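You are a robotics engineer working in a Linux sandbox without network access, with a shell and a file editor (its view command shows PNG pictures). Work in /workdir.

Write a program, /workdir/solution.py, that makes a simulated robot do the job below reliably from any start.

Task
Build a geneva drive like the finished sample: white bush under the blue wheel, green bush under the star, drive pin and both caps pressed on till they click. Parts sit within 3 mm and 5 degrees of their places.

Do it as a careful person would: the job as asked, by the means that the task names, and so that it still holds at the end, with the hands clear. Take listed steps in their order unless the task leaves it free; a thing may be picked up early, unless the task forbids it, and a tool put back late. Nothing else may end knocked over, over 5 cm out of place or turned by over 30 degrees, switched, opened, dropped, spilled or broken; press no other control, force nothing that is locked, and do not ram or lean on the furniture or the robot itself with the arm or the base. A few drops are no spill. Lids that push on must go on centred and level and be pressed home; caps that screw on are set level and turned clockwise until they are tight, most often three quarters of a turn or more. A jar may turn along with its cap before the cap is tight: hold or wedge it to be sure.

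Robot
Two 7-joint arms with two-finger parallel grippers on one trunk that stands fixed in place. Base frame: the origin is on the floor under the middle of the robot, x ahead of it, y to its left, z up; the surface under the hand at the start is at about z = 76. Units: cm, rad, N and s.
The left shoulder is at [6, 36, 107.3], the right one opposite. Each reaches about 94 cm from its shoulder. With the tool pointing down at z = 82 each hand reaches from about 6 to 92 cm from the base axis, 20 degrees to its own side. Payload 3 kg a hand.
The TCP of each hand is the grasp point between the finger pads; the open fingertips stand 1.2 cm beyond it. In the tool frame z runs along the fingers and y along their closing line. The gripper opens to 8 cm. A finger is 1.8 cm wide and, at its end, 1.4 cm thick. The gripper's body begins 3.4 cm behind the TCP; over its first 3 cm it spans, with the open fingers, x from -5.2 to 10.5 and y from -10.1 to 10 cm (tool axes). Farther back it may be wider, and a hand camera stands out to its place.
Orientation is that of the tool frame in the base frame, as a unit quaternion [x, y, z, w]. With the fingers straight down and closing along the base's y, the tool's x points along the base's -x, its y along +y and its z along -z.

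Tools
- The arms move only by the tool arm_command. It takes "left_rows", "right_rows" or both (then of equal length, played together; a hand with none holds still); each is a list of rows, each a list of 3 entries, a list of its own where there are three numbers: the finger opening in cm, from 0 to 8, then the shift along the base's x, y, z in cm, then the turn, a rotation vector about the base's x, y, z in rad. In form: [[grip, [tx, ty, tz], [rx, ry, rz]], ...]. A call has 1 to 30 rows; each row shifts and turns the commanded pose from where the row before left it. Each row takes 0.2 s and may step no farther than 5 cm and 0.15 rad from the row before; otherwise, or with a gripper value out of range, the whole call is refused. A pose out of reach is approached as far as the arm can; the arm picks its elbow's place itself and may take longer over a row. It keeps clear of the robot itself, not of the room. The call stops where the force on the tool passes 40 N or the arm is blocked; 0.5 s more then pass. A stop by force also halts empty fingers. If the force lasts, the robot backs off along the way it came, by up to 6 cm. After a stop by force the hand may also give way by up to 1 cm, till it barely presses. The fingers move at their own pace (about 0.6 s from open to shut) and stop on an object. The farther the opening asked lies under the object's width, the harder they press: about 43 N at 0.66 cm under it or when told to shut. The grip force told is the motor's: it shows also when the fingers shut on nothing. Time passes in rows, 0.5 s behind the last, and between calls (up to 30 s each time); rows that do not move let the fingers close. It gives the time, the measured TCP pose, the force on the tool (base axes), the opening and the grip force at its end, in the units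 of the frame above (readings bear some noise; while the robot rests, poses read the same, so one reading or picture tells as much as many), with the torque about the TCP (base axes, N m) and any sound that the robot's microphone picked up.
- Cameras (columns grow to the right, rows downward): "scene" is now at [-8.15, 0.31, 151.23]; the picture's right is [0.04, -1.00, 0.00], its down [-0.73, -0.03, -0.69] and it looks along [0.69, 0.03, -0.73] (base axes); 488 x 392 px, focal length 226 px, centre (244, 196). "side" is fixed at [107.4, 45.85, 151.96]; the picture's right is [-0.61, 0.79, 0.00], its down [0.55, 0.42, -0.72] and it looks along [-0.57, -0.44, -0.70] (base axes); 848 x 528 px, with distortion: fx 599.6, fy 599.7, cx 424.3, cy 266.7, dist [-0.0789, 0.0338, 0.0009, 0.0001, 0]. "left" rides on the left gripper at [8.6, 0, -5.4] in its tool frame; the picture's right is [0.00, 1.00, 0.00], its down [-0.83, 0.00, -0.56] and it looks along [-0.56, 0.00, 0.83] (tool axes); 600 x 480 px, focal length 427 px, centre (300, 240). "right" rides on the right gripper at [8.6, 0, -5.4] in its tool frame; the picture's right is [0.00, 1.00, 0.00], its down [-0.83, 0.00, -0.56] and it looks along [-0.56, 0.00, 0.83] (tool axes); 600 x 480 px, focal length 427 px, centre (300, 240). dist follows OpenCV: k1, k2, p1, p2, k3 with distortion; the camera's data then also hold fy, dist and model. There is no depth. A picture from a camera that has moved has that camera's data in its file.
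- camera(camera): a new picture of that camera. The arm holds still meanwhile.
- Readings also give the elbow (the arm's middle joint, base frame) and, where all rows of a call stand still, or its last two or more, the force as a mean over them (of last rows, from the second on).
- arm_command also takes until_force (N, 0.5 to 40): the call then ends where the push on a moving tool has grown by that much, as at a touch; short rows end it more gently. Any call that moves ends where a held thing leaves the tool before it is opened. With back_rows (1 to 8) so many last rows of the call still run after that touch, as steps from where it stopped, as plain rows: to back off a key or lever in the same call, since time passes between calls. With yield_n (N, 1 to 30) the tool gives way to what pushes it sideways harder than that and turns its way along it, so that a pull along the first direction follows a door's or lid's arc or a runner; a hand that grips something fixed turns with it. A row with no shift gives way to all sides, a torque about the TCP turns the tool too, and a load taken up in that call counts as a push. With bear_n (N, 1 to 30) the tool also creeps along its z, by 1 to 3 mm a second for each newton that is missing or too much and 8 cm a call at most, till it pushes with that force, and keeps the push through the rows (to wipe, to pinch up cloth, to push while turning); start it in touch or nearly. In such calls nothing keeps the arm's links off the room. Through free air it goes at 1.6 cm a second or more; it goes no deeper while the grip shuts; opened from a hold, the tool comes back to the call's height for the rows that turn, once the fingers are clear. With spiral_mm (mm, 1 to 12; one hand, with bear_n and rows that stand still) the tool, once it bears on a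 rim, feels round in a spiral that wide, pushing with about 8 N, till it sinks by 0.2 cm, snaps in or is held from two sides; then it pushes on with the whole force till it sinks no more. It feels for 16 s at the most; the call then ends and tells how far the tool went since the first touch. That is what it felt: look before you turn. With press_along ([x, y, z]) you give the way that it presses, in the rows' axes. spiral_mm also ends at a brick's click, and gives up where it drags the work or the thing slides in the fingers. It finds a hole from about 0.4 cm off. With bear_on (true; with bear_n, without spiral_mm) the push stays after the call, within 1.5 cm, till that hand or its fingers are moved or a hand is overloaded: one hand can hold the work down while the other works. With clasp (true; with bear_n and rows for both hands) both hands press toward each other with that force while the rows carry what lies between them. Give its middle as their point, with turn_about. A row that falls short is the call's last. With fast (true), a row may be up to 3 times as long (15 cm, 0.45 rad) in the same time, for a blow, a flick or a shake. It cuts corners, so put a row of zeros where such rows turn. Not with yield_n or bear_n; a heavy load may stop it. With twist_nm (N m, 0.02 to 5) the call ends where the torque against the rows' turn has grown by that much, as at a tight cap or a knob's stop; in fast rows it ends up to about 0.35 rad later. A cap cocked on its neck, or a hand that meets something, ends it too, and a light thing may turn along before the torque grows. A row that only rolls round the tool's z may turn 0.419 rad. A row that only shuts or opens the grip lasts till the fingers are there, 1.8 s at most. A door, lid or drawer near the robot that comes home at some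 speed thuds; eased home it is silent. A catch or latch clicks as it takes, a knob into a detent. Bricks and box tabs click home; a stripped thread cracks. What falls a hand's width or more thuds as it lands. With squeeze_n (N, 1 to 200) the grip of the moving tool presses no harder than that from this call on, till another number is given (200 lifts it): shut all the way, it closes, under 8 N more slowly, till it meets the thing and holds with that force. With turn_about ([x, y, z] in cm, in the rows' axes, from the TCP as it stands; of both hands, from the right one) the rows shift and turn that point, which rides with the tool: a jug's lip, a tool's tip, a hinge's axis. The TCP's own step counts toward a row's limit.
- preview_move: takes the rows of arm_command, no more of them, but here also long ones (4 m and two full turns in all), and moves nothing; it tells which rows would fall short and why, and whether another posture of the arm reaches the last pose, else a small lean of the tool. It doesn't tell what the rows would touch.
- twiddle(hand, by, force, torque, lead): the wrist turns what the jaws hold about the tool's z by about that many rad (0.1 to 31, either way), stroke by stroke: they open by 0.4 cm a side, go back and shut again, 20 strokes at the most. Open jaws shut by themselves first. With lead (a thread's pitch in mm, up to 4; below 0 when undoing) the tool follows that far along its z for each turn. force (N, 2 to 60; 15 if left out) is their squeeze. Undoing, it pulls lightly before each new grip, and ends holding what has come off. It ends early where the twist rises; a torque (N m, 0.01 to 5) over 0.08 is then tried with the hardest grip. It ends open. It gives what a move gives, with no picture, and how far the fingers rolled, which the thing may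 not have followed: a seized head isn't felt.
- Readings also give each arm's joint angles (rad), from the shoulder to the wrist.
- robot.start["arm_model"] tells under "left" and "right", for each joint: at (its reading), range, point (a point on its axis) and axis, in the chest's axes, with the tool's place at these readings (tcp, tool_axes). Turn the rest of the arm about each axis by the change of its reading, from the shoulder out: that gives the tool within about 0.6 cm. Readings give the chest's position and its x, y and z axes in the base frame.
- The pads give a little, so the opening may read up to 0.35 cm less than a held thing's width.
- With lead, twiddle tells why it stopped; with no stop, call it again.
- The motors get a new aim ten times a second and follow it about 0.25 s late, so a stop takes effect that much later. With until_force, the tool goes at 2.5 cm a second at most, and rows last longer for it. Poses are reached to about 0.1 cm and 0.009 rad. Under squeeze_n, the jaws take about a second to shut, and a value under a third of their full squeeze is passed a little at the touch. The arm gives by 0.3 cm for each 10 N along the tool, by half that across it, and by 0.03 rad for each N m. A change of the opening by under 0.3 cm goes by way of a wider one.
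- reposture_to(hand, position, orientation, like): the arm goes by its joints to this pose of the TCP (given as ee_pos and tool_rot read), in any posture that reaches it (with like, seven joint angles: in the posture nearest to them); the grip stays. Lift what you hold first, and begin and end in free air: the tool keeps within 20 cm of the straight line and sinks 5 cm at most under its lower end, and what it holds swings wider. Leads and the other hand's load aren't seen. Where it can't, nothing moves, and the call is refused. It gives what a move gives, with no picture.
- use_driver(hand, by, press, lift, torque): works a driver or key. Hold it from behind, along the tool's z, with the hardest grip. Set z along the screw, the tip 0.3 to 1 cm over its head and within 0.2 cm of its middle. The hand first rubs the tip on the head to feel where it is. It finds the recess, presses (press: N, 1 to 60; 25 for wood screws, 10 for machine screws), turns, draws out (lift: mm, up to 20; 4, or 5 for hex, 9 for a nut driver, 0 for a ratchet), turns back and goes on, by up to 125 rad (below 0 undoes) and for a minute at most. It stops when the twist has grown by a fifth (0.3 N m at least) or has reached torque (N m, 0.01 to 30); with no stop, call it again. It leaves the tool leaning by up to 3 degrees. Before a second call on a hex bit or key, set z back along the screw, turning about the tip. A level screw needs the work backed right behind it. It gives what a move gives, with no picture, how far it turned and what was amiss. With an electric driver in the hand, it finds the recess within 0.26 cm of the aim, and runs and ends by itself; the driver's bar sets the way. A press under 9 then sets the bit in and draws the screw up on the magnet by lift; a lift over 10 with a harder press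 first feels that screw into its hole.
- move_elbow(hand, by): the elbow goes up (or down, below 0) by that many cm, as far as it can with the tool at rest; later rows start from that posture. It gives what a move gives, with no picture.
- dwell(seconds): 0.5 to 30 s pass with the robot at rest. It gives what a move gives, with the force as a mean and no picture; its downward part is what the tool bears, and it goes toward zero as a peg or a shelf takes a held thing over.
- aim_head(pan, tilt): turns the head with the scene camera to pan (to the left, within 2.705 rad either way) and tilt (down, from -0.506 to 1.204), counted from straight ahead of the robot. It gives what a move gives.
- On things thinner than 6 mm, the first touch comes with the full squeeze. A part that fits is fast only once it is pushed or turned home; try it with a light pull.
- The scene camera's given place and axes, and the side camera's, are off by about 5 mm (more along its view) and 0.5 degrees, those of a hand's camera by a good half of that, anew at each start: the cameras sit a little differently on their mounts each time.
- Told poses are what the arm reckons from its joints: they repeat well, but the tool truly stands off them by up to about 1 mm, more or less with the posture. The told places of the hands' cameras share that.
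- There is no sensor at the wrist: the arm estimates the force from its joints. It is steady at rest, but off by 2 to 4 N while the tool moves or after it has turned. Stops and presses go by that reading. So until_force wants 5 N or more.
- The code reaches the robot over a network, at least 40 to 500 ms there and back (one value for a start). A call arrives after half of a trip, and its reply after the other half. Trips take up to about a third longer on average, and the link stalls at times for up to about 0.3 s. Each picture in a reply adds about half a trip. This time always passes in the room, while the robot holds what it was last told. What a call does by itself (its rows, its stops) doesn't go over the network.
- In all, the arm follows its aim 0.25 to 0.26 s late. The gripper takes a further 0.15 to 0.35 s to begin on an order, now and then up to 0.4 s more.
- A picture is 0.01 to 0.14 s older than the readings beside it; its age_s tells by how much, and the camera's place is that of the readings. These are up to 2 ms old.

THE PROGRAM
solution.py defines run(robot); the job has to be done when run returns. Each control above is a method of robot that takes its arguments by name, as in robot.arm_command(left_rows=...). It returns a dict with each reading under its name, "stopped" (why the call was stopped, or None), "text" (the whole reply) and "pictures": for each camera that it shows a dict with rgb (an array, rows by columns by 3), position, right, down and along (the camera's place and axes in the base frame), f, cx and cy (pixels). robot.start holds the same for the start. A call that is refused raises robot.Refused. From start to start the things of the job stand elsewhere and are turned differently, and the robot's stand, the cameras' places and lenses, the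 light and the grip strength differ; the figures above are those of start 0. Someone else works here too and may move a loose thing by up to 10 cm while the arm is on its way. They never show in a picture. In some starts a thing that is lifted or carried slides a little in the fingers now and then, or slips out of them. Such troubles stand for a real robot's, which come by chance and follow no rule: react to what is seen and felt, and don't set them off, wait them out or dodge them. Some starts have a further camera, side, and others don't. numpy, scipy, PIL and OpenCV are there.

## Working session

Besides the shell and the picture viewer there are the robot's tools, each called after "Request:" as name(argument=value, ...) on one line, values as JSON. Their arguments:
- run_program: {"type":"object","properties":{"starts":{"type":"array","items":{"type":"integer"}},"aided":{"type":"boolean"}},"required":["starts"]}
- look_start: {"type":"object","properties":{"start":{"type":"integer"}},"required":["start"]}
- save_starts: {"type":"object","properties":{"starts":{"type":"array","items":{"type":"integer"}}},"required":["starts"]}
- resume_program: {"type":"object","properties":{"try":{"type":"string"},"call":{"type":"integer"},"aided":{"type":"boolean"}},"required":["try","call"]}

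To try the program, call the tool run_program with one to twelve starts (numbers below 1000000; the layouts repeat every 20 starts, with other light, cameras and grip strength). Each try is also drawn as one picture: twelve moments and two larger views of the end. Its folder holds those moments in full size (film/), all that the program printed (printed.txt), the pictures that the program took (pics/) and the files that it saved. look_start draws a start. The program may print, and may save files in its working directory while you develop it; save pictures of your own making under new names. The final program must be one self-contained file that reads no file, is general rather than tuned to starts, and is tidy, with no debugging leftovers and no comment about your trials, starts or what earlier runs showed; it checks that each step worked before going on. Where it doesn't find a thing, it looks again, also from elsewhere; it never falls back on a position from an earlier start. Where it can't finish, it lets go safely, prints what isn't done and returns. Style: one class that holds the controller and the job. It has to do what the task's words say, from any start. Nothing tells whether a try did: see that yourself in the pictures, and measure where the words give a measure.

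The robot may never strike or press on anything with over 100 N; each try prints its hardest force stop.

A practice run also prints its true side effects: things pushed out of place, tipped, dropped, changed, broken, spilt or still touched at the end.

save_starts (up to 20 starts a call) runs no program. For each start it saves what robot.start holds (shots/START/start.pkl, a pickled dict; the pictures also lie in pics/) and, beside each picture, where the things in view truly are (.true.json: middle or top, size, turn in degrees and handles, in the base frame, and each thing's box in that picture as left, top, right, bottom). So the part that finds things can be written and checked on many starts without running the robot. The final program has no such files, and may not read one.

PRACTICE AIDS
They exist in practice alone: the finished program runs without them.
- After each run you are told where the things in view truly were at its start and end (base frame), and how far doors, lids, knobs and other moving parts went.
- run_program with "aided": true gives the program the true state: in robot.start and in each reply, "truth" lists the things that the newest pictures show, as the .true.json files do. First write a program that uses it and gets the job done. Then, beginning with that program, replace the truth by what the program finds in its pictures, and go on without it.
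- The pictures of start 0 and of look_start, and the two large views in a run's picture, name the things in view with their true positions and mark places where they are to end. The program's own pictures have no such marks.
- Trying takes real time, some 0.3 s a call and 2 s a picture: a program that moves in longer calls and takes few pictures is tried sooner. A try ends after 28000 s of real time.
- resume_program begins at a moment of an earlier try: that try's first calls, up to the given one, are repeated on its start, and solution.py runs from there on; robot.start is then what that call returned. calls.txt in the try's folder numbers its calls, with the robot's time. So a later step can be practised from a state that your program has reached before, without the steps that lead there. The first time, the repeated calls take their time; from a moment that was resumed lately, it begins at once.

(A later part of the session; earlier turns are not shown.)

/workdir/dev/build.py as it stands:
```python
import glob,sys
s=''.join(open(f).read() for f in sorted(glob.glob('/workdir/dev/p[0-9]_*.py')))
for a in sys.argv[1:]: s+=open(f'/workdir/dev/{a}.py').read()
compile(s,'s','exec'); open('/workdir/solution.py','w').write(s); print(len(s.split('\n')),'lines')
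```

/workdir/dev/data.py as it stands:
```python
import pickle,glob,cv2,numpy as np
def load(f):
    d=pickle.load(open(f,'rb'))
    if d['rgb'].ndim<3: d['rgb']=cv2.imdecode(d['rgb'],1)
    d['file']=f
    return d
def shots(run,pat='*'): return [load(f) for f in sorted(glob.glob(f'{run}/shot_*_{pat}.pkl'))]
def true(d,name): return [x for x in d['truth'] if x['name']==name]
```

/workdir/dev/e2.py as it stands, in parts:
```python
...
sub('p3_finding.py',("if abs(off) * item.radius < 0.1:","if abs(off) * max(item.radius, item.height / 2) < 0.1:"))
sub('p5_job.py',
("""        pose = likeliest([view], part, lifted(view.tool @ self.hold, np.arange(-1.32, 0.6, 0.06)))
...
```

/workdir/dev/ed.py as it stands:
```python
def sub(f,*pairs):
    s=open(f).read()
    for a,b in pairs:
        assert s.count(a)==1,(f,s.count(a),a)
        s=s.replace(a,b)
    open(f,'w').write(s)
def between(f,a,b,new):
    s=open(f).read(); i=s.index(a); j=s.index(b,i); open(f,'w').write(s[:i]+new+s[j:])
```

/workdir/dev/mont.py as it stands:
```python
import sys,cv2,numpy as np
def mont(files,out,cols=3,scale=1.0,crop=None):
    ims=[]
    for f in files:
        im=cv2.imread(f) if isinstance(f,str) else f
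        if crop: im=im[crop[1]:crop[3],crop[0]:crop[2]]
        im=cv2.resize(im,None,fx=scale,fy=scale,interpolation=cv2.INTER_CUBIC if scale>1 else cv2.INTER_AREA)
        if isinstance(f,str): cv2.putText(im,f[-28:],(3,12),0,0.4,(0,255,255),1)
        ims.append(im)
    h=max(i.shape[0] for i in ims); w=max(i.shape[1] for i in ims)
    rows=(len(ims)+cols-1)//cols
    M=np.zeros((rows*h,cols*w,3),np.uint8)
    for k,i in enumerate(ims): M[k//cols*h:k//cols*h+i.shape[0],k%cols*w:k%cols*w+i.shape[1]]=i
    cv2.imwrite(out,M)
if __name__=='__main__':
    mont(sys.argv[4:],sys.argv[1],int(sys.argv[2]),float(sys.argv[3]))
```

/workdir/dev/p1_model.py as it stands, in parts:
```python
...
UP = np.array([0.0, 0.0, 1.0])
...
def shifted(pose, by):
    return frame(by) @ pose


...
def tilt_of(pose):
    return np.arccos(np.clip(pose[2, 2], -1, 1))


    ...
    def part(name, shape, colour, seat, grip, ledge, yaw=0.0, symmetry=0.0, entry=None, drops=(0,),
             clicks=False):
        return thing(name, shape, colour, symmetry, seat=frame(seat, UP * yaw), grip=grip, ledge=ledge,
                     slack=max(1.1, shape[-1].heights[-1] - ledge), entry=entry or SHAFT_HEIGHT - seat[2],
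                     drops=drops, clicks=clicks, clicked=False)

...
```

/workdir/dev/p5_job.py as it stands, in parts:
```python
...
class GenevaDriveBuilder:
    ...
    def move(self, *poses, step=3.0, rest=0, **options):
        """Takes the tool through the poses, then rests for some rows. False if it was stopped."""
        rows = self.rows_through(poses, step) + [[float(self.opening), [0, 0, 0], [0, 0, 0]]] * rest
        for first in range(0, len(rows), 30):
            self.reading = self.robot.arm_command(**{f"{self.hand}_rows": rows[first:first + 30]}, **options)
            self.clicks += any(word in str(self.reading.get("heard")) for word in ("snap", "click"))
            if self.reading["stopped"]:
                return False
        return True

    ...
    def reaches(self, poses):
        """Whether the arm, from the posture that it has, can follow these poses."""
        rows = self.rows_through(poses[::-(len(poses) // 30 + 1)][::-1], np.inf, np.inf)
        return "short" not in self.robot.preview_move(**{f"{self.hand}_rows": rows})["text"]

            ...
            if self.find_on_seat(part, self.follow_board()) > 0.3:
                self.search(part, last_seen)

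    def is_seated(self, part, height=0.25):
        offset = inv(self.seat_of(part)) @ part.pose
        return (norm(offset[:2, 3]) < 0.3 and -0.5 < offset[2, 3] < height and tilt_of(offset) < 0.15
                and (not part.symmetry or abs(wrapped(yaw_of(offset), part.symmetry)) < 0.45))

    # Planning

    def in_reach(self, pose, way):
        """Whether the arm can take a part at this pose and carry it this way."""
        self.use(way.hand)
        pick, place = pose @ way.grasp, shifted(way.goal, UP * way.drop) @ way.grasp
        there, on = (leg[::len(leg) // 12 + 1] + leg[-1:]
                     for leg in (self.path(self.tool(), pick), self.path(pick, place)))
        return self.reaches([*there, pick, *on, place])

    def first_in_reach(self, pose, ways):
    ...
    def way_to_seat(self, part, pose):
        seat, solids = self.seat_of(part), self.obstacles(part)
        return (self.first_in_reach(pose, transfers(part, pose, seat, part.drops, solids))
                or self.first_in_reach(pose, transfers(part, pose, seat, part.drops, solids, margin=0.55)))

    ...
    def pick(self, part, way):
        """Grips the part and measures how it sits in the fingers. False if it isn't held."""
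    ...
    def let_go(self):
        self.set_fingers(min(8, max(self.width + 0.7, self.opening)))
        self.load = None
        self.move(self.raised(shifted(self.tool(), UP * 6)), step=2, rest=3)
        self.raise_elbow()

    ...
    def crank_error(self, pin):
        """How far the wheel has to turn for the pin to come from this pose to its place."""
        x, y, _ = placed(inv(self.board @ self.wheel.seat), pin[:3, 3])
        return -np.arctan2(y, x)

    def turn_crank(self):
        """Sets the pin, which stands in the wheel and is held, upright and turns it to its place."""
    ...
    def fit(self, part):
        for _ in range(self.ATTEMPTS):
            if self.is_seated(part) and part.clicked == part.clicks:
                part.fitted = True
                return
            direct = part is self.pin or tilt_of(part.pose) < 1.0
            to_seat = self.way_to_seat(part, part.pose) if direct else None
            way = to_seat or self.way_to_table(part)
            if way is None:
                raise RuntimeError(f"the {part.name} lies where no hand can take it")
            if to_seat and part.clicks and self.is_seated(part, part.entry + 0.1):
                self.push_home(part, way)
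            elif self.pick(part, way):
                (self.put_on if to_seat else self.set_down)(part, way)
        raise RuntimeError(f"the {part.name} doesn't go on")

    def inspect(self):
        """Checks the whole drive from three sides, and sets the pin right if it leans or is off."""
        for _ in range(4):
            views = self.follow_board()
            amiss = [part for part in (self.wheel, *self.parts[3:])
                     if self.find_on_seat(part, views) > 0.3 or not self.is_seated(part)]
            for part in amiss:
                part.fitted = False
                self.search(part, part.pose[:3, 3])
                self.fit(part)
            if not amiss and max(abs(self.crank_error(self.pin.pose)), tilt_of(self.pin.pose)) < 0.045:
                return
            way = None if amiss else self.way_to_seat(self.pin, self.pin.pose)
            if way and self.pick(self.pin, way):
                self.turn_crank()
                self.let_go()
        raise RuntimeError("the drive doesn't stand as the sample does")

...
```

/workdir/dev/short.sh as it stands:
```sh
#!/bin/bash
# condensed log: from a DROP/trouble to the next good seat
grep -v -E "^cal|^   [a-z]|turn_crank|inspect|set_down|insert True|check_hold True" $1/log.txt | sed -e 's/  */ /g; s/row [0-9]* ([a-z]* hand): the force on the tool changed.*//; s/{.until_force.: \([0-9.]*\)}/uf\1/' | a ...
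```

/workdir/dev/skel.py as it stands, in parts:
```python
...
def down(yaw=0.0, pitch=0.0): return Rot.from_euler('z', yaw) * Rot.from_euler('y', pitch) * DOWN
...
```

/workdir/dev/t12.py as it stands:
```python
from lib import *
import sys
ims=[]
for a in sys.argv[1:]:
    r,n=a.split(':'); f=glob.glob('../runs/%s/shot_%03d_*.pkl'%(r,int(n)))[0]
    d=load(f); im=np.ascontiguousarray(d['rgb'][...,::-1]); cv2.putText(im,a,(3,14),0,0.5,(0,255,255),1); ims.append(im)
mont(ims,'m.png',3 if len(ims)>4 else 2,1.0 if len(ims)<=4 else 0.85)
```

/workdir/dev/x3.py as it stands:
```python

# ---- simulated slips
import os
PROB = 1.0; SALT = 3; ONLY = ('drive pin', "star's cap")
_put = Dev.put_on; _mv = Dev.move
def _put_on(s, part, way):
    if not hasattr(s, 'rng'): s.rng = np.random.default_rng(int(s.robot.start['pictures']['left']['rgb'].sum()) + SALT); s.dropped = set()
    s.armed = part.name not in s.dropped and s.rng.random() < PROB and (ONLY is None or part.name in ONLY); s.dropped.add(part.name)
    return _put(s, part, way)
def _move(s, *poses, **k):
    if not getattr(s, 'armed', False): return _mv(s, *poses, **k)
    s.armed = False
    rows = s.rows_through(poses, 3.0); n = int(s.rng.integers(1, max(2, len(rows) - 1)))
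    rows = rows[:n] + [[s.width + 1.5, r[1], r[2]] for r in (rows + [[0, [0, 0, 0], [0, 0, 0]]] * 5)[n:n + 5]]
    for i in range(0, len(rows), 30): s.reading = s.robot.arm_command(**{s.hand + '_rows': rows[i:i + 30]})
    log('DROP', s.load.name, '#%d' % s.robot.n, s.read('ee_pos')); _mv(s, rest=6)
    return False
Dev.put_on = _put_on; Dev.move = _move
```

View /workdir/dev/m.png

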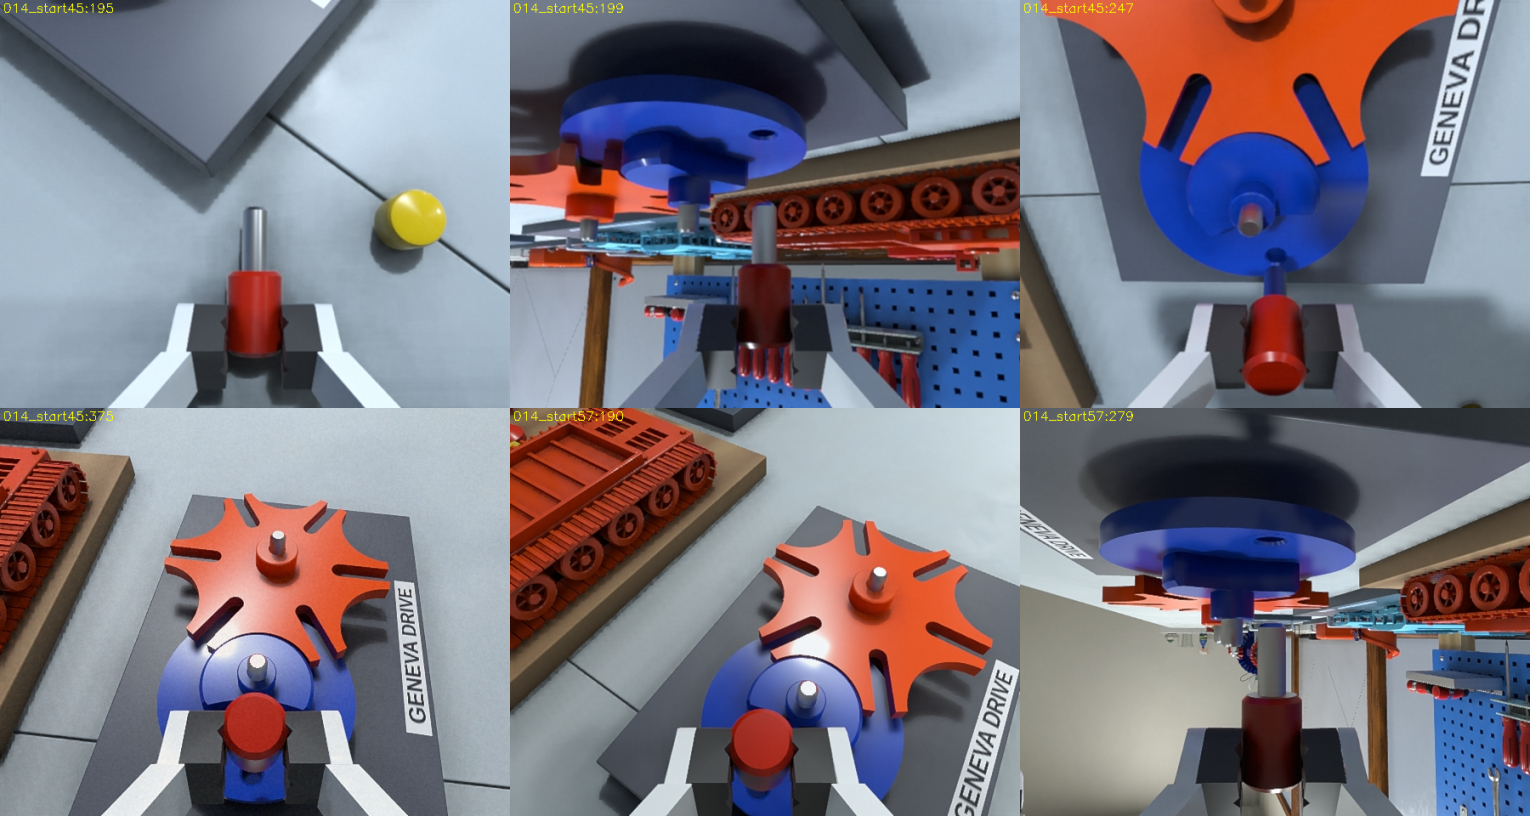

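```bash
cd /workdir/dev; cat > e3.py <<'E'
from ed import *
sub('p5_job.py',
("""            self.clicks += any(word in str(self.reading.get("heard")) for word in ("snap", "click"))
""","""            heard = str(self.reading.get("heard"))
            self.clicks += "snap" in heard or "click" in heard
            if self.load and "pop" in heard:
                self.load.clicked = False
"""),
("""        return (norm(offset[:2, 3]) < 0.3 and -0.5 < offset[2, 3] < height and tilt_of(offset) < 0.15
""","""        return (norm(offset[:2, 3]) < 0.3 and -0.5 < offset[2, 3] < height
                and tilt_of(offset) < (0.3 if part is self.pin and part.clicked else 0.15)
"""),
("return self.reaches([*there, pick, *on, place])","return self.reaches([*there, pick, *on, shifted(place, -1.5 * UP * part.clicks)])"),
("""            if self.is_seated(part) and part.clicked == part.clicks:
""","""            if self.is_home(part):
"""),
("""    # Planning

""","""    def is_home(self, part):
        return self.is_seated(part) and part.clicked == part.clicks

    # Planning

"""),
("> 0.3 or not self.is_seated(part)]","> 0.3 or not self.is_home(part)]"),
("""            if not amiss and max(abs(self.crank_error(self.pin.pose)), tilt_of(self.pin.pose)) < 0.045:
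                return
            way = None if amiss else self.way_to_seat(self.pin, self.pin.pose)
            if way and self.pick(self.pin, way):
                self.turn_crank()
                self.let_go()
""","""            if max(abs(self.crank_error(self.pin.pose)), tilt_of(self.pin.pose)) > 0.045:
                way = self.way_to_seat(self.pin, self.pin.pose)
                if way and self.pick(self.pin, way):
                    self.turn_crank()
                    self.let_go()
            elif not amiss:
                return
"""))
E
python e3.py; python mkresume.py 014_start45 209 "s.pin.clicked=True; s.check_seat(s.pin, s.seat_of(s.pin)[:3,3])"; python build.py harness x6; python - <<'E'
import pickle,glob
d=pickle.load(open(sorted(glob.glob('/workdir/shots/*/start.pkl'))[0],'rb'))
m=d['arm_model']['left']; print([j['range'] for j in m['joints']] if 'joints' in m else m)
E
```

```text
1508 lines
{'at': [0.04154, -0.40561, 0.04503, 2.39529, 0.01937, 1.15227, 0.07505], 'range': [[-2.86234, 2.86234], [-1.72788, 1.72788], [-2.86234, 2.86234], [0.10472, 3.03687], [-2.86234, 2.86234], [-0.57596, 3.12414], [-3.64774, 2.07694]], 'point': [[6.0, 36.0, 0.0], [6.0, 36.0, 0.0], [-6.46, 36.52, 29.03], [1.09, 35.83, 32.29], [39.4, 32.79, 24.19], [39.4, 32.79, 24.19], [48.17, 32.13, 13.49]], 'axis': [[0.0, 0.0, -1.0], [0.0414, 0.9991, 0.0], [0.3943, -0.0164, -0.9188], [0.0828, 0.9964, 0.0178], [-0.9109, 0.0684, 0.407], [0.0749, 0.9972, 0.0], [0.0005, -0.0001, 1.0]], 'slides': [False, False, False, False, False, False, False], 'tcp': [48.17, 32.13, 3.49], 'tool_axes': [[-1.0, 0.0, 0.0005], [0.0, 1.0, 0.0001], [-0.0005, 0.0001, -1.0]]}
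```

Request:
resume_program(try="014_start45", call=208, aided=true)

```text
start 45: the program ran to its end; ended at 388 s after 29 calls; force stops 0; side effects: none; picture: runs/015_start45/film.png
truly, at the start (base frame, cm): short bush middle [60.2, 6.9, 76.5], turned 29.0 degrees; long bush middle [68.7, 13.3, 77.0], turned -106.0 degrees; drive wheel middle [53.9, -19.1, 77.5], turned -176.0 degrees; star wheel middle [73.9, -29.1, 77.0], turned 123.0 degrees; drive pin middle [52.2, 6.7, 78.2], turned -93.0 degrees; shaft cap middle [57.0, 19.3, 76.7], turned 60.0 degrees; shaft cap middle [56.1, 0.3, 76.7], turned 113.0 degrees; geneva drive board middle [70.0, -8.0, 79.5], turned -90.0 degrees; finished geneva sample middle [70.5, 32.0, 79.8], turned -90.0 degrees; pin rest middle [76.0, 12.0, 76.7], turned -90.0 degrees; brake lever middle [91.0, 23.6, 90.0], turned to 0.0 degrees (shut 0.0, open -35.0)
truly, at the end (base frame, cm): short bush middle [70.9, -3.4, 78.6], turned 15.0 degrees; long bush middle [70.9, -10.4, 79.1], turned -87.0 degrees; drive wheel middle [70.9, -3.4, 80.5], turned 80.0 degrees; star wheel middle [70.9, -10.4, 81.0], turned 150.0 degrees; drive pin middle [71.2, 0.2, 81.4], turned 43.0 degrees; shaft cap middle [57.0, 19.3, 76.7], turned 60.0 degrees; shaft cap middle [56.1, 0.3, 76.7], turned 113.0 degrees; geneva drive board middle [70.1, -7.9, 79.5], turned -90.0 degrees; pin rest middle [76.0, 12.0, 76.7], turned -90.0 degrees; model carrier middle [92.1, -4.8, 80.5], turned -91.0 degrees; brake lever middle [91.0, 23.6, 90.0], turned to 0.0 degrees (shut 0.0, open -35.0); hardboard base middle [102.5, -3.0, 76.9], turned -90.0 degrees; misprinted bracket middle [103.5, -6.1, 78.4], turned -90.0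 degrees; printed link middle [105.5, 2.5, 78.5], turned -55.0 degrees; finished geneva sample middle [70.5, 32.0, 79.8], turned -90.0 degrees; printed hatch middle [105.8, -11.5, 78.4], turned -90.0 degrees
truly, parts that move: brake lever turns from 0 (shut) to -35 (open) degrees: 0 at the start, 0 to 0 on the way, 0 at the end; hand wheel turns from 0 (shut) to 360 (open) degrees: -0 at the start, -0 to -0 on the way, -0 at the end
^^^^^^^^^^^^^^^^^^^^^^^^^^^^^^^
  File "solution.py", line 1169, in first_in_reach
    return next((way for way in ways[:12] if self.in_reach(pose, way)), None)
  File "solution.py", line 1169, in <genexpr>
    return next((way for way in ways[:12] if self.in_reach(pose, way)), None)
                                             ~~~~~~~~~~~~~^^^^^^^^^^^
  File "solution.py", line 1166, in in_reach
    return self.reaches([*there, pick, *on, shifted(place, -1.5 * UP * part.clicks)])
                                                                       ^^^^
NameError: name 'part' is not defined
```

```bash
cd /workdir/runs; sed 's/  */ /g; s/row [0-9]* ([a-z]* hand): the force on the tool changed.*//' 015_start45/log.txt | grep -E "79\.[1-4]|crank|Trace|inspect|until|pop|follow"| cut -c1-170; tail -3 015_start45/printed.txt
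```

```text
 #4 t344 r find_on_seat inf [70.87 0.07 79.17] t0 y-0.2 err [-0.33 -0.13 -0.03] tt10 off [ 0. 0. -0.03] L [0.2]
 #16 t363 r follow_board [70.01 -7.95 78. ] t0 y-0.2 L []
 #16 t363 r find_on_seat inf [71.44 0.05 79.4 ] t3 y-0.2 err [ 0.13 -0.1 0.2 ] tt10 off [-0. 0. 0.2] L [0.35]
 #29 t388 r search [71.52 -0.04 79.18] t11 y2.5 err [-0.05 -0.07 -0.06] tt10 L [0.76, 0.77]
Traceback (most recent call last):
NameError: name 'part' is not defined
```

```bash
cd /workdir/dev; python - <<'E'
from ed import *
sub('p5_job.py',("shifted(place, -1.5 * UP * part.clicks)","shifted(place, -1.5 * UP)"),
('"""Whether the arm can take a part at this pose and carry it this way."""','"""Whether the arm can take a part at this pose, carry it this way and press it down."""'))
E
python build.py harness x6
```

```text
1508 lines
```

Request:
resume_program(try="014_start45", call=208, aided=true)

```text
start 45: the program ran to its end; ended at 549 s after 121 calls; force stops 0; side effects: none; picture: runs/016_start45/film.png
truly, at the start (base frame, cm): short bush middle [60.2, 6.9, 76.5], turned 29.0 degrees; long bush middle [68.7, 13.3, 77.0], turned -106.0 degrees; drive wheel middle [53.9, -19.1, 77.5], turned -176.0 degrees; star wheel middle [73.9, -29.1, 77.0], turned 123.0 degrees; drive pin middle [52.2, 6.7, 78.2], turned -93.0 degrees; shaft cap middle [57.0, 19.3, 76.7], turned 60.0 degrees; shaft cap middle [56.1, 0.3, 76.7], turned 113.0 degrees; geneva drive board middle [70.0, -8.0, 79.5], turned -90.0 degrees; finished geneva sample middle [70.5, 32.0, 79.8], turned -90.0 degrees; pin rest middle [76.0, 12.0, 76.7], turned -90.0 degrees; brake lever middle [91.0, 23.6, 90.0], turned to 0.0 degrees (shut 0.0, open -35.0)
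truly, at the end (base frame, cm): drive wheel middle [70.9, -3.4, 80.5], turned 89.0 degrees; star wheel middle [70.9, -10.4, 81.0], turned 150.0 degrees; drive pin middle [70.9, 0.1, 81.5], turned 43.0 degrees; shaft cap middle [70.9, -10.4, 82.9], turned 40.0 degrees; shaft cap middle [70.9, -3.4, 82.9], turned 145.0 degrees; finished geneva sample middle [70.5, 32.0, 79.8], turned -90.0 degrees
truly, parts that move: brake lever turns from 0 (shut) to -35 (open) degrees: 0 at the start, 0 to 0 on the way, 0 at the end
```

```bash
cd /workdir/runs; sed 's/  */ /g; s/row [0-9]* ([a-z]* hand): the force on the tool changed.*//' 016_start45/log.txt | grep -E "79\.[1-4]|crank|Trace|inspect|until|pop|follow"| cut -c1-170; tail -3 016_start45/printed.txt
```

```text
 #4 t344 r find_on_seat inf [70.87 0.07 79.16] t0 y-0.2 err [-0.33 -0.13 -0.04] tt10 off [ 0. 0. -0.03] L [0.2]
 #16 t363 r follow_board [70.01 -7.97 78. ] t0 y-0.1 L []
 #29 t388 r search [71.54 -0.02 79.17] t11 y1.9 err [-0.04 -0.07 -0.07] tt10 L [0.76, 0.78]
 #45 412.1 {'until_force': 16} [70.89, -3.48, 83.58] F [-0.7, -1.7, 0.4] w 1.67 snap 
 #64 437.6 {'until_force': 16} [70.77, -10.54, 83.52] F [-1.4, 1.3, 1.0] w 1.71 snap 
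 #79 t460 r follow_board [70.03 -7.92 78. ] t0 y-0.1 L []
 #92 t491 r search [71.59 -0.13 79.18] t12 y0.4 err [ 0.01 -0.09 -0.06] tt10 L [0.75, 0.73]
 #102 t508 r pick True [71.59 -0.23 79.19] t11 y0.3 err [ 0.03 -0.19 -0.06] tt11 hold [ 0. -0.01 0.16] w 1.63 f 32 L [0.0, 0.8]
 #104 t510 r turn_crank [70.84 -3.42 79.05] t0 y89.4 L []
 #119 t534 r follow_board [70. -7.96 78. ] t0 y-0.0 L []
 #119 t534 r find_on_seat 0.01 [70.91 0.04 79.18] t1 y-0.0 err [-0.02 -0.1 -0.12] tt2 off [ 0. 0. -0.01] L [0.81]
 #119 t534 r inspect [70.81 -3.46 79. ] t0 y88.4 err [-0.09 -0.06 -0.05] tt0 yerr -0.6 L []
```

```bash
cd /workdir/dev; sed -i "s/^PROB = .*/PROB = 0.75; SALT = 5; ONLY = None/" x3.py; python build.py harness x3
```

```text
1512 lines
```

Request:
run_program(starts=[41,44,46,49,51,53], aided=true)

```text
start 41: the program ran to its end; ended at 823 s after 495 calls; force stops 0; side effects: none; picture: runs/017_start41/film.png
truly, at the start (base frame, cm): short bush middle [48.3, 30.8, 76.5], turned -175.0 degrees; long bush middle [45.9, 10.7, 77.0], turned 31.0 degrees; drive wheel middle [45.1, -16.3, 77.5], turned 174.0 degrees; star wheel middle [70.2, -20.9, 77.0], turned 87.0 degrees; drive pin middle [49.3, 25.6, 78.2], turned -64.0 degrees; shaft cap middle [54.0, 21.8, 76.7], turned 1.0 degrees; shaft cap middle [45.7, 2.4, 76.7], turned -114.0 degrees; geneva drive board middle [60.0, 2.0, 79.5], turned -90.0 degrees; finished geneva sample middle [60.5, 42.0, 79.8], turned -90.0 degrees; brake lever middle [81.0, 33.6, 90.0], turned to 0.0 degrees (shut 0.0, open -35.0); pin rest middle [66.0, 22.0, 76.7], turned -90.0 degrees; model carrier middle [82.1, 5.2, 80.5], turned -91.0 degrees
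truly, at the end (base frame, cm): short bush middle [60.9, 6.8, 78.6], turned 109.0 degrees; long bush middle [60.9, -0.2, 79.1], turned 79.0 degrees; drive wheel middle [60.9, 6.8, 80.5], turned 89.0 degrees; star wheel middle [60.9, -0.2, 81.0], turned 150.0 degrees; drive pin middle [61.0, 10.2, 81.4], turned 9.0 degrees; shaft cap middle [60.9, -0.2, 82.9], turned -19.0 degrees; shaft cap middle [60.9, 6.8, 82.9], turned -106.0 degrees; finished geneva sample middle [60.5, 42.0, 79.8], turned -90.0 degrees; pin rest middle [66.9, 23.6, 76.7], turned -115.0 degrees; brake lever middle [81.0, 33.6, 90.0], turned to 0.0 degrees (shut 0.0, open -35.0)
truly, parts that move: brake lever turns from 0 (shut) to -35 (open) degrees: 0 at the start, 0 to 0 on the way, 0 at the end; hand wheel turns from 0 (shut) to 360 (open) degrees: -0 at the start, -0 to -0 on the way, -0 at the end

start 44: the program ran to its end; ended at 903 s after 497 calls; force stops 0; side effects: none; picture: runs/017_start44/film.png
truly, at the start (base frame, cm): short bush middle [60.8, 31.6, 76.5], turned -104.0 degrees; long bush middle [48.3, 20.9, 77.0], turned -169.0 degrees; drive wheel middle [46.7, -7.8, 77.5], turned -170.0 degrees; star wheel middle [62.6, -9.7, 77.0], turned -147.0 degrees; drive pin middle [48.8, 32.3, 78.2], turned 13.0 degrees; shaft cap middle [42.9, 6.6, 76.7], turned 121.0 degrees; shaft cap middle [47.0, 26.4, 76.7], turned -143.0 degrees; finished geneva sample middle [60.5, 52.0, 79.8], turned -90.0 degrees; pin rest middle [66.0, 32.0, 76.7], turned -90.0 degrees; geneva drive board middle [60.0, 12.0, 79.5], turned -90.0 degrees
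truly, at the end (base frame, cm): short bush middle [60.9, 16.5, 78.6], turned -116.0 degrees; long bush middle [60.9, 9.5, 79.1], turned -109.0 degrees; drive wheel middle [60.9, 16.5, 80.5], turned 88.0 degrees; star wheel middle [60.9, 9.5, 81.0], turned -150.0 degrees; drive pin middle [61.0, 19.9, 81.4], turned -31.0 degrees; shaft cap middle [60.9, 16.5, 82.9], turned -65.0 degrees; shaft cap middle [60.9, 9.5, 82.9], turned -163.0 degrees; finished geneva sample middle [60.5, 52.0, 79.8], turned -90.0 degrees; pin rest middle [66.0, 32.0, 76.7], turned -90.0 degrees; brake lever middle [81.0, 43.6, 90.0], turned to 0.0 degrees (shut 0.0, open -35.0)
truly, parts that move: brake lever turns from 0 (shut) to -35 (open) degrees: 0 at the start, 0 to 0 on the way, 0 at the end

start 46: the program ran to its end; ended at 634 s after 364 calls; force stops 0; side effects: none; picture: runs/017_start46/film.png
truly, at the start (base frame, cm): short bush middle [50.5, 18.4, 76.5], turned 29.0 degrees; long bush middle [51.9, 8.9, 77.0], turned 28.0 degrees; drive wheel middle [52.7, 0.1, 77.5], turned 94.0 degrees; star wheel middle [77.4, -24.8, 77.0], turned 2.0 degrees; drive pin middle [59.9, 22.9, 78.2], turned -89.0 degrees; shaft cap middle [54.7, 13.6, 76.7], turned 101.0 degrees; shaft cap middle [70.7, 11.8, 76.7], turned -80.0 degrees; geneva drive board middle [70.0, -3.0, 79.5], turned -90.0 degrees; model carrier middle [92.1, 0.2, 80.5], turned -91.0 degrees; finished geneva sample middle [70.5, 37.0, 79.8], turned -90.0 degrees; pin rest middle [76.0, 17.0, 76.7], turned -90.0 degrees
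truly, at the end (base frame, cm): short bush middle [70.8, 1.5, 78.6], turned 1.0 degrees; long bush middle [70.8, -5.5, 79.1], turned 77.0 degrees; drive wheel middle [70.8, 1.5, 80.5], turned 91.0 degrees; star wheel middle [70.8, -5.5, 81.0], turned 30.0 degrees; drive pin middle [70.8, 5.0, 81.4], turned -109.0 degrees; shaft cap middle [54.7, 13.6, 76.7], turned 101.0 degrees; shaft cap middle [70.7, 3.2, 80.6], turned 80.0 degrees; finished geneva sample middle [70.5, 37.0, 79.8], turned -90.0 degrees
truly, parts that move: brake lever turns from 0 (shut) to -35 (open) degrees: 0 at the start, 0 to 0 on the way, 0 at the end
Stopped: the wheel's cap lies where no hand can take it. Not done: wheel's cap, star's cap.

start 49: the program ran to its end; ended at 950 s after 516 calls; force stops 0; side effects: none; picture: runs/017_start49/film.png
truly, at the start (base frame, cm): short bush middle [63.8, 6.2, 76.5], turned 6.0 degrees; long bush middle [64.6, 16.2, 77.0], turned -179.0 degrees; drive wheel middle [56.0, -28.6, 77.5], turned 92.0 degrees; star wheel middle [70.3, -30.3, 77.0], turned -73.0 degrees; drive pin middle [80.9, -3.1, 78.2], turned 162.0 degrees; shaft cap middle [56.7, -12.0, 76.7], turned -114.0 degrees; shaft cap middle [56.1, 12.9, 76.7], turned 50.0 degrees; finished geneva sample middle [70.5, 32.0, 79.8], turned -90.0 degrees; pin rest middle [76.0, 12.0, 76.7], turned -90.0 degrees; geneva drive board middle [70.0, -8.0, 79.5], turned -90.0 degrees
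truly, at the end (base frame, cm): short bush middle [70.8, -3.5, 78.6], turned -25.0 degrees; long bush middle [70.9, -10.5, 79.1], turned -63.0 degrees; drive wheel middle [70.8, -3.5, 80.5], turned 90.0 degrees; star wheel middle [70.8, -10.5, 81.0], turned -30.0 degrees; drive pin middle [70.8, 0.0, 81.4], turned 119.0 degrees; shaft cap middle [70.8, -3.5, 82.9], turned 100.0 degrees; shaft cap middle [70.9, -10.5, 82.9], turned 20.0 degrees; finished geneva sample middle [70.5, 32.0, 79.8], turned -90.0 degrees

start 51: the program ran to its end; ended at 883 s after 410 calls; force stops 0; side effects: geneva cap on the floor; picture: runs/017_start51/film.png
truly, at the start (base frame, cm): short bush middle [64.2, 8.9, 76.5], turned 137.0 degrees; long bush middle [51.3, 2.7, 77.0], turned 150.0 degrees; drive wheel middle [48.5, -19.7, 77.5], turned -104.0 degrees; star wheel middle [64.2, -28.2, 77.0], turned -164.0 degrees; drive pin middle [49.5, -10.2, 78.2], turned 150.0 degrees; shaft cap middle [53.6, -10.0, 76.7], turned -176.0 degrees; shaft cap middle [49.4, 8.5, 76.7], turned 93.0 degrees; finished geneva sample middle [65.5, 32.0, 79.8], turned -90.0 degrees; pin rest middle [71.0, 12.0, 76.7], turned -90.0 degrees; geneva drive board middle [65.0, -8.0, 79.5], turned -90.0 degrees; model carrier middle [87.1, -4.8, 80.5], turned -91.0 degrees
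truly, at the end (base frame, cm): short bush middle [65.8, -3.5, 78.6], turned 127.0 degrees; long bush middle [65.8, -10.5, 79.1], turned -167.0 degrees; drive wheel middle [65.8, -3.5, 80.5], turned 92.0 degrees; star wheel middle [65.8, -10.5, 81.0], turned -150.0 degrees; drive pin middle [65.7, -0.1, 81.4], turned -53.0 degrees; shaft cap middle [-57.5, 75.8, 0.9], turned 166.0 degrees; shaft cap middle [49.4, 8.5, 76.7], turned 93.0 degrees; finished geneva sample middle [65.5, 32.0, 79.8], turned -90.0 degrees
Stopped: the wheel's cap isn't to be seen. Not done: wheel's cap, star's cap.

start 53: the program ran to its end; ended at 1005 s after 520 calls; force stops 0; side effects: none; picture: runs/017_start53/film.png
truly, at the start (base frame, cm): short bush middle [62.4, -17.7, 76.5], turned -55.0 degrees; long bush middle [67.4, 18.4, 77.0], turned 157.0 degrees; drive wheel middle [59.7, -26.0, 77.5], turned -171.0 degrees; star wheel middle [74.9, -24.9, 77.0], turned 154.0 degrees; drive pin middle [59.7, 12.6, 78.2], turned 27.0 degrees; shaft cap middle [53.5, 9.7, 76.7], turned -173.0 degrees; shaft cap middle [58.7, -1.5, 76.7], turned 83.0 degrees; pin rest middle [76.0, 17.0, 76.7], turned -90.0 degrees; geneva drive board middle [70.0, -3.0, 79.5], turned -90.0 degrees; finished geneva sample middle [70.5, 37.0, 79.8], turned -90.0 degrees
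truly, at the end (base frame, cm): short bush middle [70.9, 1.4, 78.6], turned -8.0 degrees; long bush middle [70.9, -5.6, 79.1], turned 127.0 degrees; drive wheel middle [70.9, 1.4, 80.5], turned 89.0 degrees; star wheel middle [70.9, -5.6, 81.0], turned 150.0 degrees; drive pin middle [71.0, 4.9, 81.4], turned 35.0 degrees; shaft cap middle [70.9, -5.6, 82.9], turned -107.0 degrees; shaft cap middle [70.9, 1.4, 82.9], turned 53.0 degrees; finished geneva sample middle [70.5, 37.0, 79.8], turned -90.0 degrees
```

```bash
cd /workdir/dev; for s in 41 46 51; do echo $s; bash short.sh ../runs/017_start$s 130 | grep -v -E "measure_wheel|follow_board|find_on_seat 0" | awk '/DROP drive|DROP wheel/{p=1} p'; done; grep -h -A1 DROP ../runs/017_*/log.txt ../runs/014_*/log.txt | grep -v "^--" | paste - - | sed 's/  */ /g; s/err.*//' | cut -c6-120 | grep -v -E "^(star |blue)"
```

```text
41
DROP drive pin #319 [60.66 10.27 88.38]
 #337 t567 l search [64.63 21.3 76.87] t90 y19.2 err [-0.05 0.04 -0.03] tt90 L [0.62, 0.74]
 #350 t591 l way_to_seat drive pin cpu76 NONE L []
 #351 t591 l way_to_seat drive pin cpu77 l 5.2 leans 0.67 0.90 goal t0 drop 0 w1.7 L []
 #352 t591 l way_to_seat drive pin cpu78 l 5.9 leans 0.37 1.20 goal t0 drop 0 w1.7 L []
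 #353 t591 l way_to_seat drive pin cpu79 l 5.4 leans 0.67 0.90 goal t0 drop 0 w1.7 L []
 #354 t591 l way_to_seat drive pin cpu80 l 5.9 leans 0.37 1.20 goal t0 drop 0 w1.7 L []
 #355 t591 l way_to_table drive pin cpu84 l 3.2 leans 0.03 0.03 goal t90 drop 0.4 w1.7 L []
 #364 t614 l pick True [64.53 21.41 76.86] t90 y19.5 err [-0.03 0.14 -0.04] tt90 hold [ 0.07 -0.01 0.56] w 1.61 f 22 L [0.0, 0.78]
 #367 620.6 uf11 [43.01, -4.14, 77.52] F [-0.1, -0.3, 0.3] w 1.61 
 #382 t644 l search [43.13 -0.71 76.86] t90 y1.8 err [-0.04 0.09 0.06] tt90 L [0.64, 0.63]
 #383 t644 l way_to_seat drive pin cpu87 l 5.2 leans 0.67 0.90 goal t0 drop 0 w1.7 L []
 #392 t659 l pick True [43.14 -0.67 76.86] t90 y1.1 err [-0.06 0.13 0.06] tt90 hold [ 0.05 -0.03 1.1 ] w 1.59 f 22 L [0.19, 0.74]
 #398 668.4 uf16 [60.94, 11.1, 83.23] F [-0.4, -0.5, 1.4] w 1.59 snap 
DROP wheel's cap #415 [51.31 4. 86.2 ]
 #430 t712 l search [44.49 3.4 76.03] t0 y1.4 err [-0.01 0.1 0.06] tt0 L [0.92, 0.92]
 #444 t735 l way_to_seat wheel's cap cpu96 l 2.9 leans 0.00 0.00 goal t0 drop 0 w1.8 L []
 #453 t752 l pick True [44.47 3.5 76.02] t0 y1.3 err [-0.03 0.2 0.05] tt0 hold [ 0.05 -0. 0.72] w 1.72 f 22 L [0.21, 0.87]
 #459 759.9 uf16 [60.87, 6.75, 83.59] F [-0.1, -0.7, -0.5] w 1.72 snap 
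46
DROP wheel's cap #333 [70.76 1.55 86.07]
 #349 t594 l search [70.68 3.26 81.35] t180 y14.4 err [-0.02 0.06 0.02] tt180 L [0.87, 0.86]
 #362 t618 l way_to_table wheel's cap cpu82 NONE L []
cpu 81.523284309
51
DROP drive pin #237 [65.59 -0.1 85.86]
 #265 t564 l search [60.92 -1.01 78.84] t90 y-13.7 err [ 0.02 -0.06 -0.16] tt90 L [0.0, 0.17]
 #278 t600 l way_to_seat drive pin cpu69 NONE L []
 #279 t600 l way_to_seat drive pin cpu70 l 5.2 leans 0.67 0.90 goal t0 drop 0 w1.7 L []
 #282 t615 r way_to_seat drive pin cpu71 r 7.0 leans 0.67 0.90 goal t0 drop 0 w1.7 L []
 #285 t619 l way_to_seat drive pin cpu72 l 5.4 leans 0.67 0.90 goal t0 drop 0 w1.7 L []
 #288 t623 r way_to_seat drive pin cpu74 r 6.1 leans 0.37 1.20 goal t0 drop 0 w1.7 L []
 #291 t629 l way_to_table drive pin cpu78 l 3.2 leans 0.17 0.01 goal t90 drop 0.4 w4.4 L []
 #300 t646 l pick True [60.95 -0.98 78.84] t90 y-13.7 err [-0.05 -0.04 -0.06] tt90 hold [-0.51 1.2 0.79] w 4.32 f 31 L [0.06, 0.77
 #330 t722 r search [44.67 0.7 76.79] t90 y2.4 err [-0.03 -0.07 -0.11] tt90 L [0.67, 0.62]
 #331 t722 r way_to_seat drive pin cpu89 r 5.4 leans 0.67 0.90 goal t0 drop 0 w1.7 L []
 #341 t744 r pick True [44.65 0.7 76.79] t90 y2.2 err [-0.05 0.02 -0.11] tt90 hold [0. 0.03 1.02] w 1.57 f 31 L [0.02, 0.77]
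 #347 756.7 uf16 [65.15, 0.46, 83.19] F [-0.4, 0.6, 1.9] w 1.57 snap 
 #352 t764 r find_on_seat inf [65.74 -0.06 79.17] t0 y-0.0 err [ 0.04 0.04 -0.03] tt1 off [-0. -0. 0.02] L [0.13]
DROP wheel's cap #376 [65.83 -3.54 85.97]
 #377 817.6 {} [65.83, -3.54, 85.98] F [-0.5, -0.4, 0.3] w 0.0 thud, thud, thud 
cpu 95.947280959
white bush #65 [57.08 13.38 86.1 ]	 #80 t124 l search [54.17 19.43 76.03] t0 y-0.1 
green bush #199 [60.72 -0.2 86.79]	 #215 t364 r search [55.3 3.94 78.08] t0 y1.5 
drive pin #319 [60.66 10.27 88.38]	 #337 t567 l search [64.63 21.3 76.87] t90 y19.2 
wheel's cap #415 [51.31 4. 86.2 ]	 #430 t712 l search [44.49 3.4 76.03] t0 y1.4 
green bush #149 [60.73 9.36 86.57]	 #166 t285 l search [54.25 11.73 78.06] t0 y-2.6 
drive pin #237 [56.28 24.65 88.46]	 #252 t439 l search [48.22 32.9 76.85] t90 y-10.0 
wheel's cap #311 [57.24 14.51 86.34]	 #329 t584 l search [47.69 8.48 77.47] t180 y0.8 
white bush #68 [55.5 14.22 86.16]	 #85 t144 l search [49.52 17.8 76.02] t0 y0.0 
green bush #192 [69.08 -4.17 86.73]	 #207 t356 r search [62.63 0.78 78.07] t0 y1.4 
wheel's cap #333 [70.76 1.55 86.07]	 #349 t594 l search [70.68 3.26 81.35] t180 y14.4 
white bush #74 [70.86 -3.58 85.73]	 #89 t165 l search [70.3 -0.64 78.08] t0 y-15.6 
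green bush #194 [68.63 -1.68 86.96]	 #209 t380 r search [62.98 7.4 77.13] t90 y149.6 
drive pin #340 [70.8 0.11 86.05]	 #355 t656 r search [72.78 -0.46 79.87] t0 y-1.4 
wheel's cap #401 [70.86 -3.43 86.06]	 #421 t770 l search [50.95 9.12 76.92] t90 y5.1 
green bush #112 [ 65.82 -10.6 86.58]	 #127 t262 r search [ 61.19 -10.8 78. ] t0 y-0.0 
drive pin #237 [65.59 -0.1 85.86]	 #265 t564 l search [60.92 -1.01 78.84] t90 y-13.7 
wheel's cap #376 [65.83 -3.54 85.97]	 #377 817.6 {} [65.83, -3.54, 85.98] F [-0.5, -0.4, 0.3] w 0.0 thud, thud, thu
white bush #66 [70.81 1.49 86.11]	 #81 t150 r search [67.95 -5.04 78.09] t0 y12.5 
drive pin #272 [69.31 5.99 88.42]	 #287 t546 l search [62.91 10.44 76.04] t0 y-0.3 
wheel's cap #334 [65.54 0.22 86.24]	 #349 t660 r search [58.78 -1.43 76.04] t0 y0.3 
star's cap #397 [61.26 2.69 86.38]	 #417 t793 l search [57.93 10.69 77.5 ] t180 y-5.6 
drive pin #148 [70.9 19.89 85.95]	 #163 t301 l search [70.87 19.92 80.02] t27 y3.8 
star's cap #226 [69.06 20.28 86.27]	 #241 t448 l search [71.73 29.16 77.6 ] t180 y0.8 
drive pin #143 [60.84 4.96 85.93]	 #161 t297 l search [49.3 24.96 76.86] t90 y1.9 
star's cap #260 [47.84 3.14 86.22]	 #275 t518 r search [41.53 5.91 76.02] t0 y11.8 
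drive pin #143 [70.83 -0.19 88.34]	 #170 t270 l search [60.25 3.05 76.83] t90 y-6.0 
star's cap #442 [70.76 -6.77 86.25]	 #458 t813 r search [66.23 1.92 78.05] t0 y0.5 
drive pin #142 [55.8 19.91 88.43]	 #158 t233 l search [58.41 24.7 76.03] t0 y7.0 
star's cap #225 [55.86 9.47 86.12]	 #243 t365 l search [53.68 9.47 80.86] t0 y4.7 
drive pin #143 [51.19 1.58 88.32]	 #163 t269 l search [47.98 12.25 76.87] t90 y7.5 
star's cap #251 [50.55 1.37 86.32]	 #271 t467 l search [47.89 7.51 76.03] t0 y-6.4 
drive pin #147 [76.62 10.75 88.54]	 #163 t312 l search [78.72 19.86 76.91] t90 y13.0 
star's cap #318 [66.48 14.64 86.35]	 #334 t673 l search [68.93 19.91 76.96] t90 y1.4 
```

```bash
cd /workdir/dev; cat > t15.py <<'E'
from lib import *
import sys
last=None
for f in sorted(glob.glob('../runs/%s/shot_*.pkl'%sys.argv[1])):
    d=load(f); T=true(d,sys.argv[2])
    if T and (last is None or norm(np.array(T[0]['centre'])-last)>.15): print(f[-26:],T[0]['centre'],T[0]['yaw']); last=np.array(T[0]['centre'])
E
python t15.py 017_start41 'pin rest'; python t15.py 017_start41 'geneva drive board'; grep DROP ../runs/017_start41/log.txt; grep -E "^(37[6-9]|3[89].|40.|41.) " ../runs/017_start51/joints.txt | sed 's/  */ /g' | cut -c1-150 | head -3; ls ../runs/017_start51 | grep -E "shot_(3[89]|4)"
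```

```text
tart41/shot_005_survey.pkl [66.0, 22.0, 76.7] -90.0
tart41/shot_327_search.pkl [66.9, 23.6, 76.7] -115.0
tart41/shot_005_survey.pkl [60.0, 2.0, 79.5] -90.0
41/shot_247_check_seat.pkl [60.0, 2.2, 79.5] -90.0
41/shot_307_check_seat.pkl [60.2, 2.2, 79.5] -90.0
DROP white bush #65 [57.08 13.38 86.1 ]
DROP blue wheel #131 [ 48.52 -11.12  88.18]
DROP green bush #199 [60.72 -0.2  86.79]
DROP star #259 [63.27 -5.99 87.12]
DROP drive pin #319 [60.66 10.27 88.38]
DROP wheel's cap #415 [51.31  4.   86.2 ]
376 [ 41.97 45.92 102.98] [-0.21 -0.49 -0.06 2.67 -0.03 0.97 -0.25] [65.83 -3.54 85.97] [ 0.38 0.66 0.14 1.68 -0.12 0.81 -0.44]
377 [ 41.97 45.92 102.98] [-0.21 -0.49 -0.06 2.67 -0.03 0.97 -0.25] [65.83 -3.54 85.98] [ 0.38 0.66 0.14 1.68 -0.12 0.81 -0.44]
378 [ 41.97 45.92 102.98] [-0.21 -0.49 -0.06 2.67 -0.03 0.97 -0.25] [65.83 -3.55 85.98] [ 0.38 0.66 0.14 1.68 -0.12 0.81 -0.44]
shot_382_search.pkl
shot_387_search.pkl
shot_392_search.pkl
shot_395_search.pkl
shot_400_search.pkl
shot_403_search.pkl
shot_408_search.pkl
```

```bash
cd /workdir/runs; for d in 01[1-7]_*; do awk '/way_to_seat  white/{p=1} /way_to_seat  blue/{p=0} p' $d/log.txt | grep -E "pick True|check_hold|find_on_seat" | sed 's/.*L \[//; s/\]//; s/.*, //' | tr '\n' ' '; echo -n "| "; done; echo; cd ../dev; ls ../runs/012_start115 | grep -E "shot_0[678]"; python t12.py 012_start115:{67,69,76,83}
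```

```text
0.75 0.75 0.62 | 0.81 0.83 0.68 | 0.65 0.83 0.64 | 0.77 0.74 0.63 | 0.84 0.76 0.63 | 0.78 0.83 0.68 | 0.81 0.79 0.74 | 0.68 0.82 0.66 | 0.84 0.78 0.61 | 0.84 0.85 0.7 | 0.84 0.82 0.63 | 0.84 0.8 0.61 | 0.71 0.79 0.51 | 0.83 0.81 0.65 | 0.84 0.85 0.7 | 0.55 0.63 0.57 | 0.65 0.7 0.57 | 0.68 0.75 0.63 | 0.7 0.77 0.65 | 0.82 0.84 0.7 | | 0.74 0.74 0.58 | 0.85 0.78 0.56 | 0.75 0.84 0.7 | 0.86 0.76 0.6 | 0.78 0.83 0.65 | 0.75 0.78 0.61 | | | 0.83 0.89 0.87 0.71 | 0.88 0.77 0.65 | 0.81 0.81 0.81 0.66 | 0.73 0.7 0.81 0.64 | 0.87 0.82 0.68 | 0.79 0.75 0.76 0.55 | 
shot_061_pick.pkl
shot_067_pick.pkl
shot_069_pick.pkl
shot_073_pick.pkl
shot_076_put_on.pkl
shot_083_check_seat.pkl
shot_087_pick.pkl
shot_089_pick.pkl
```

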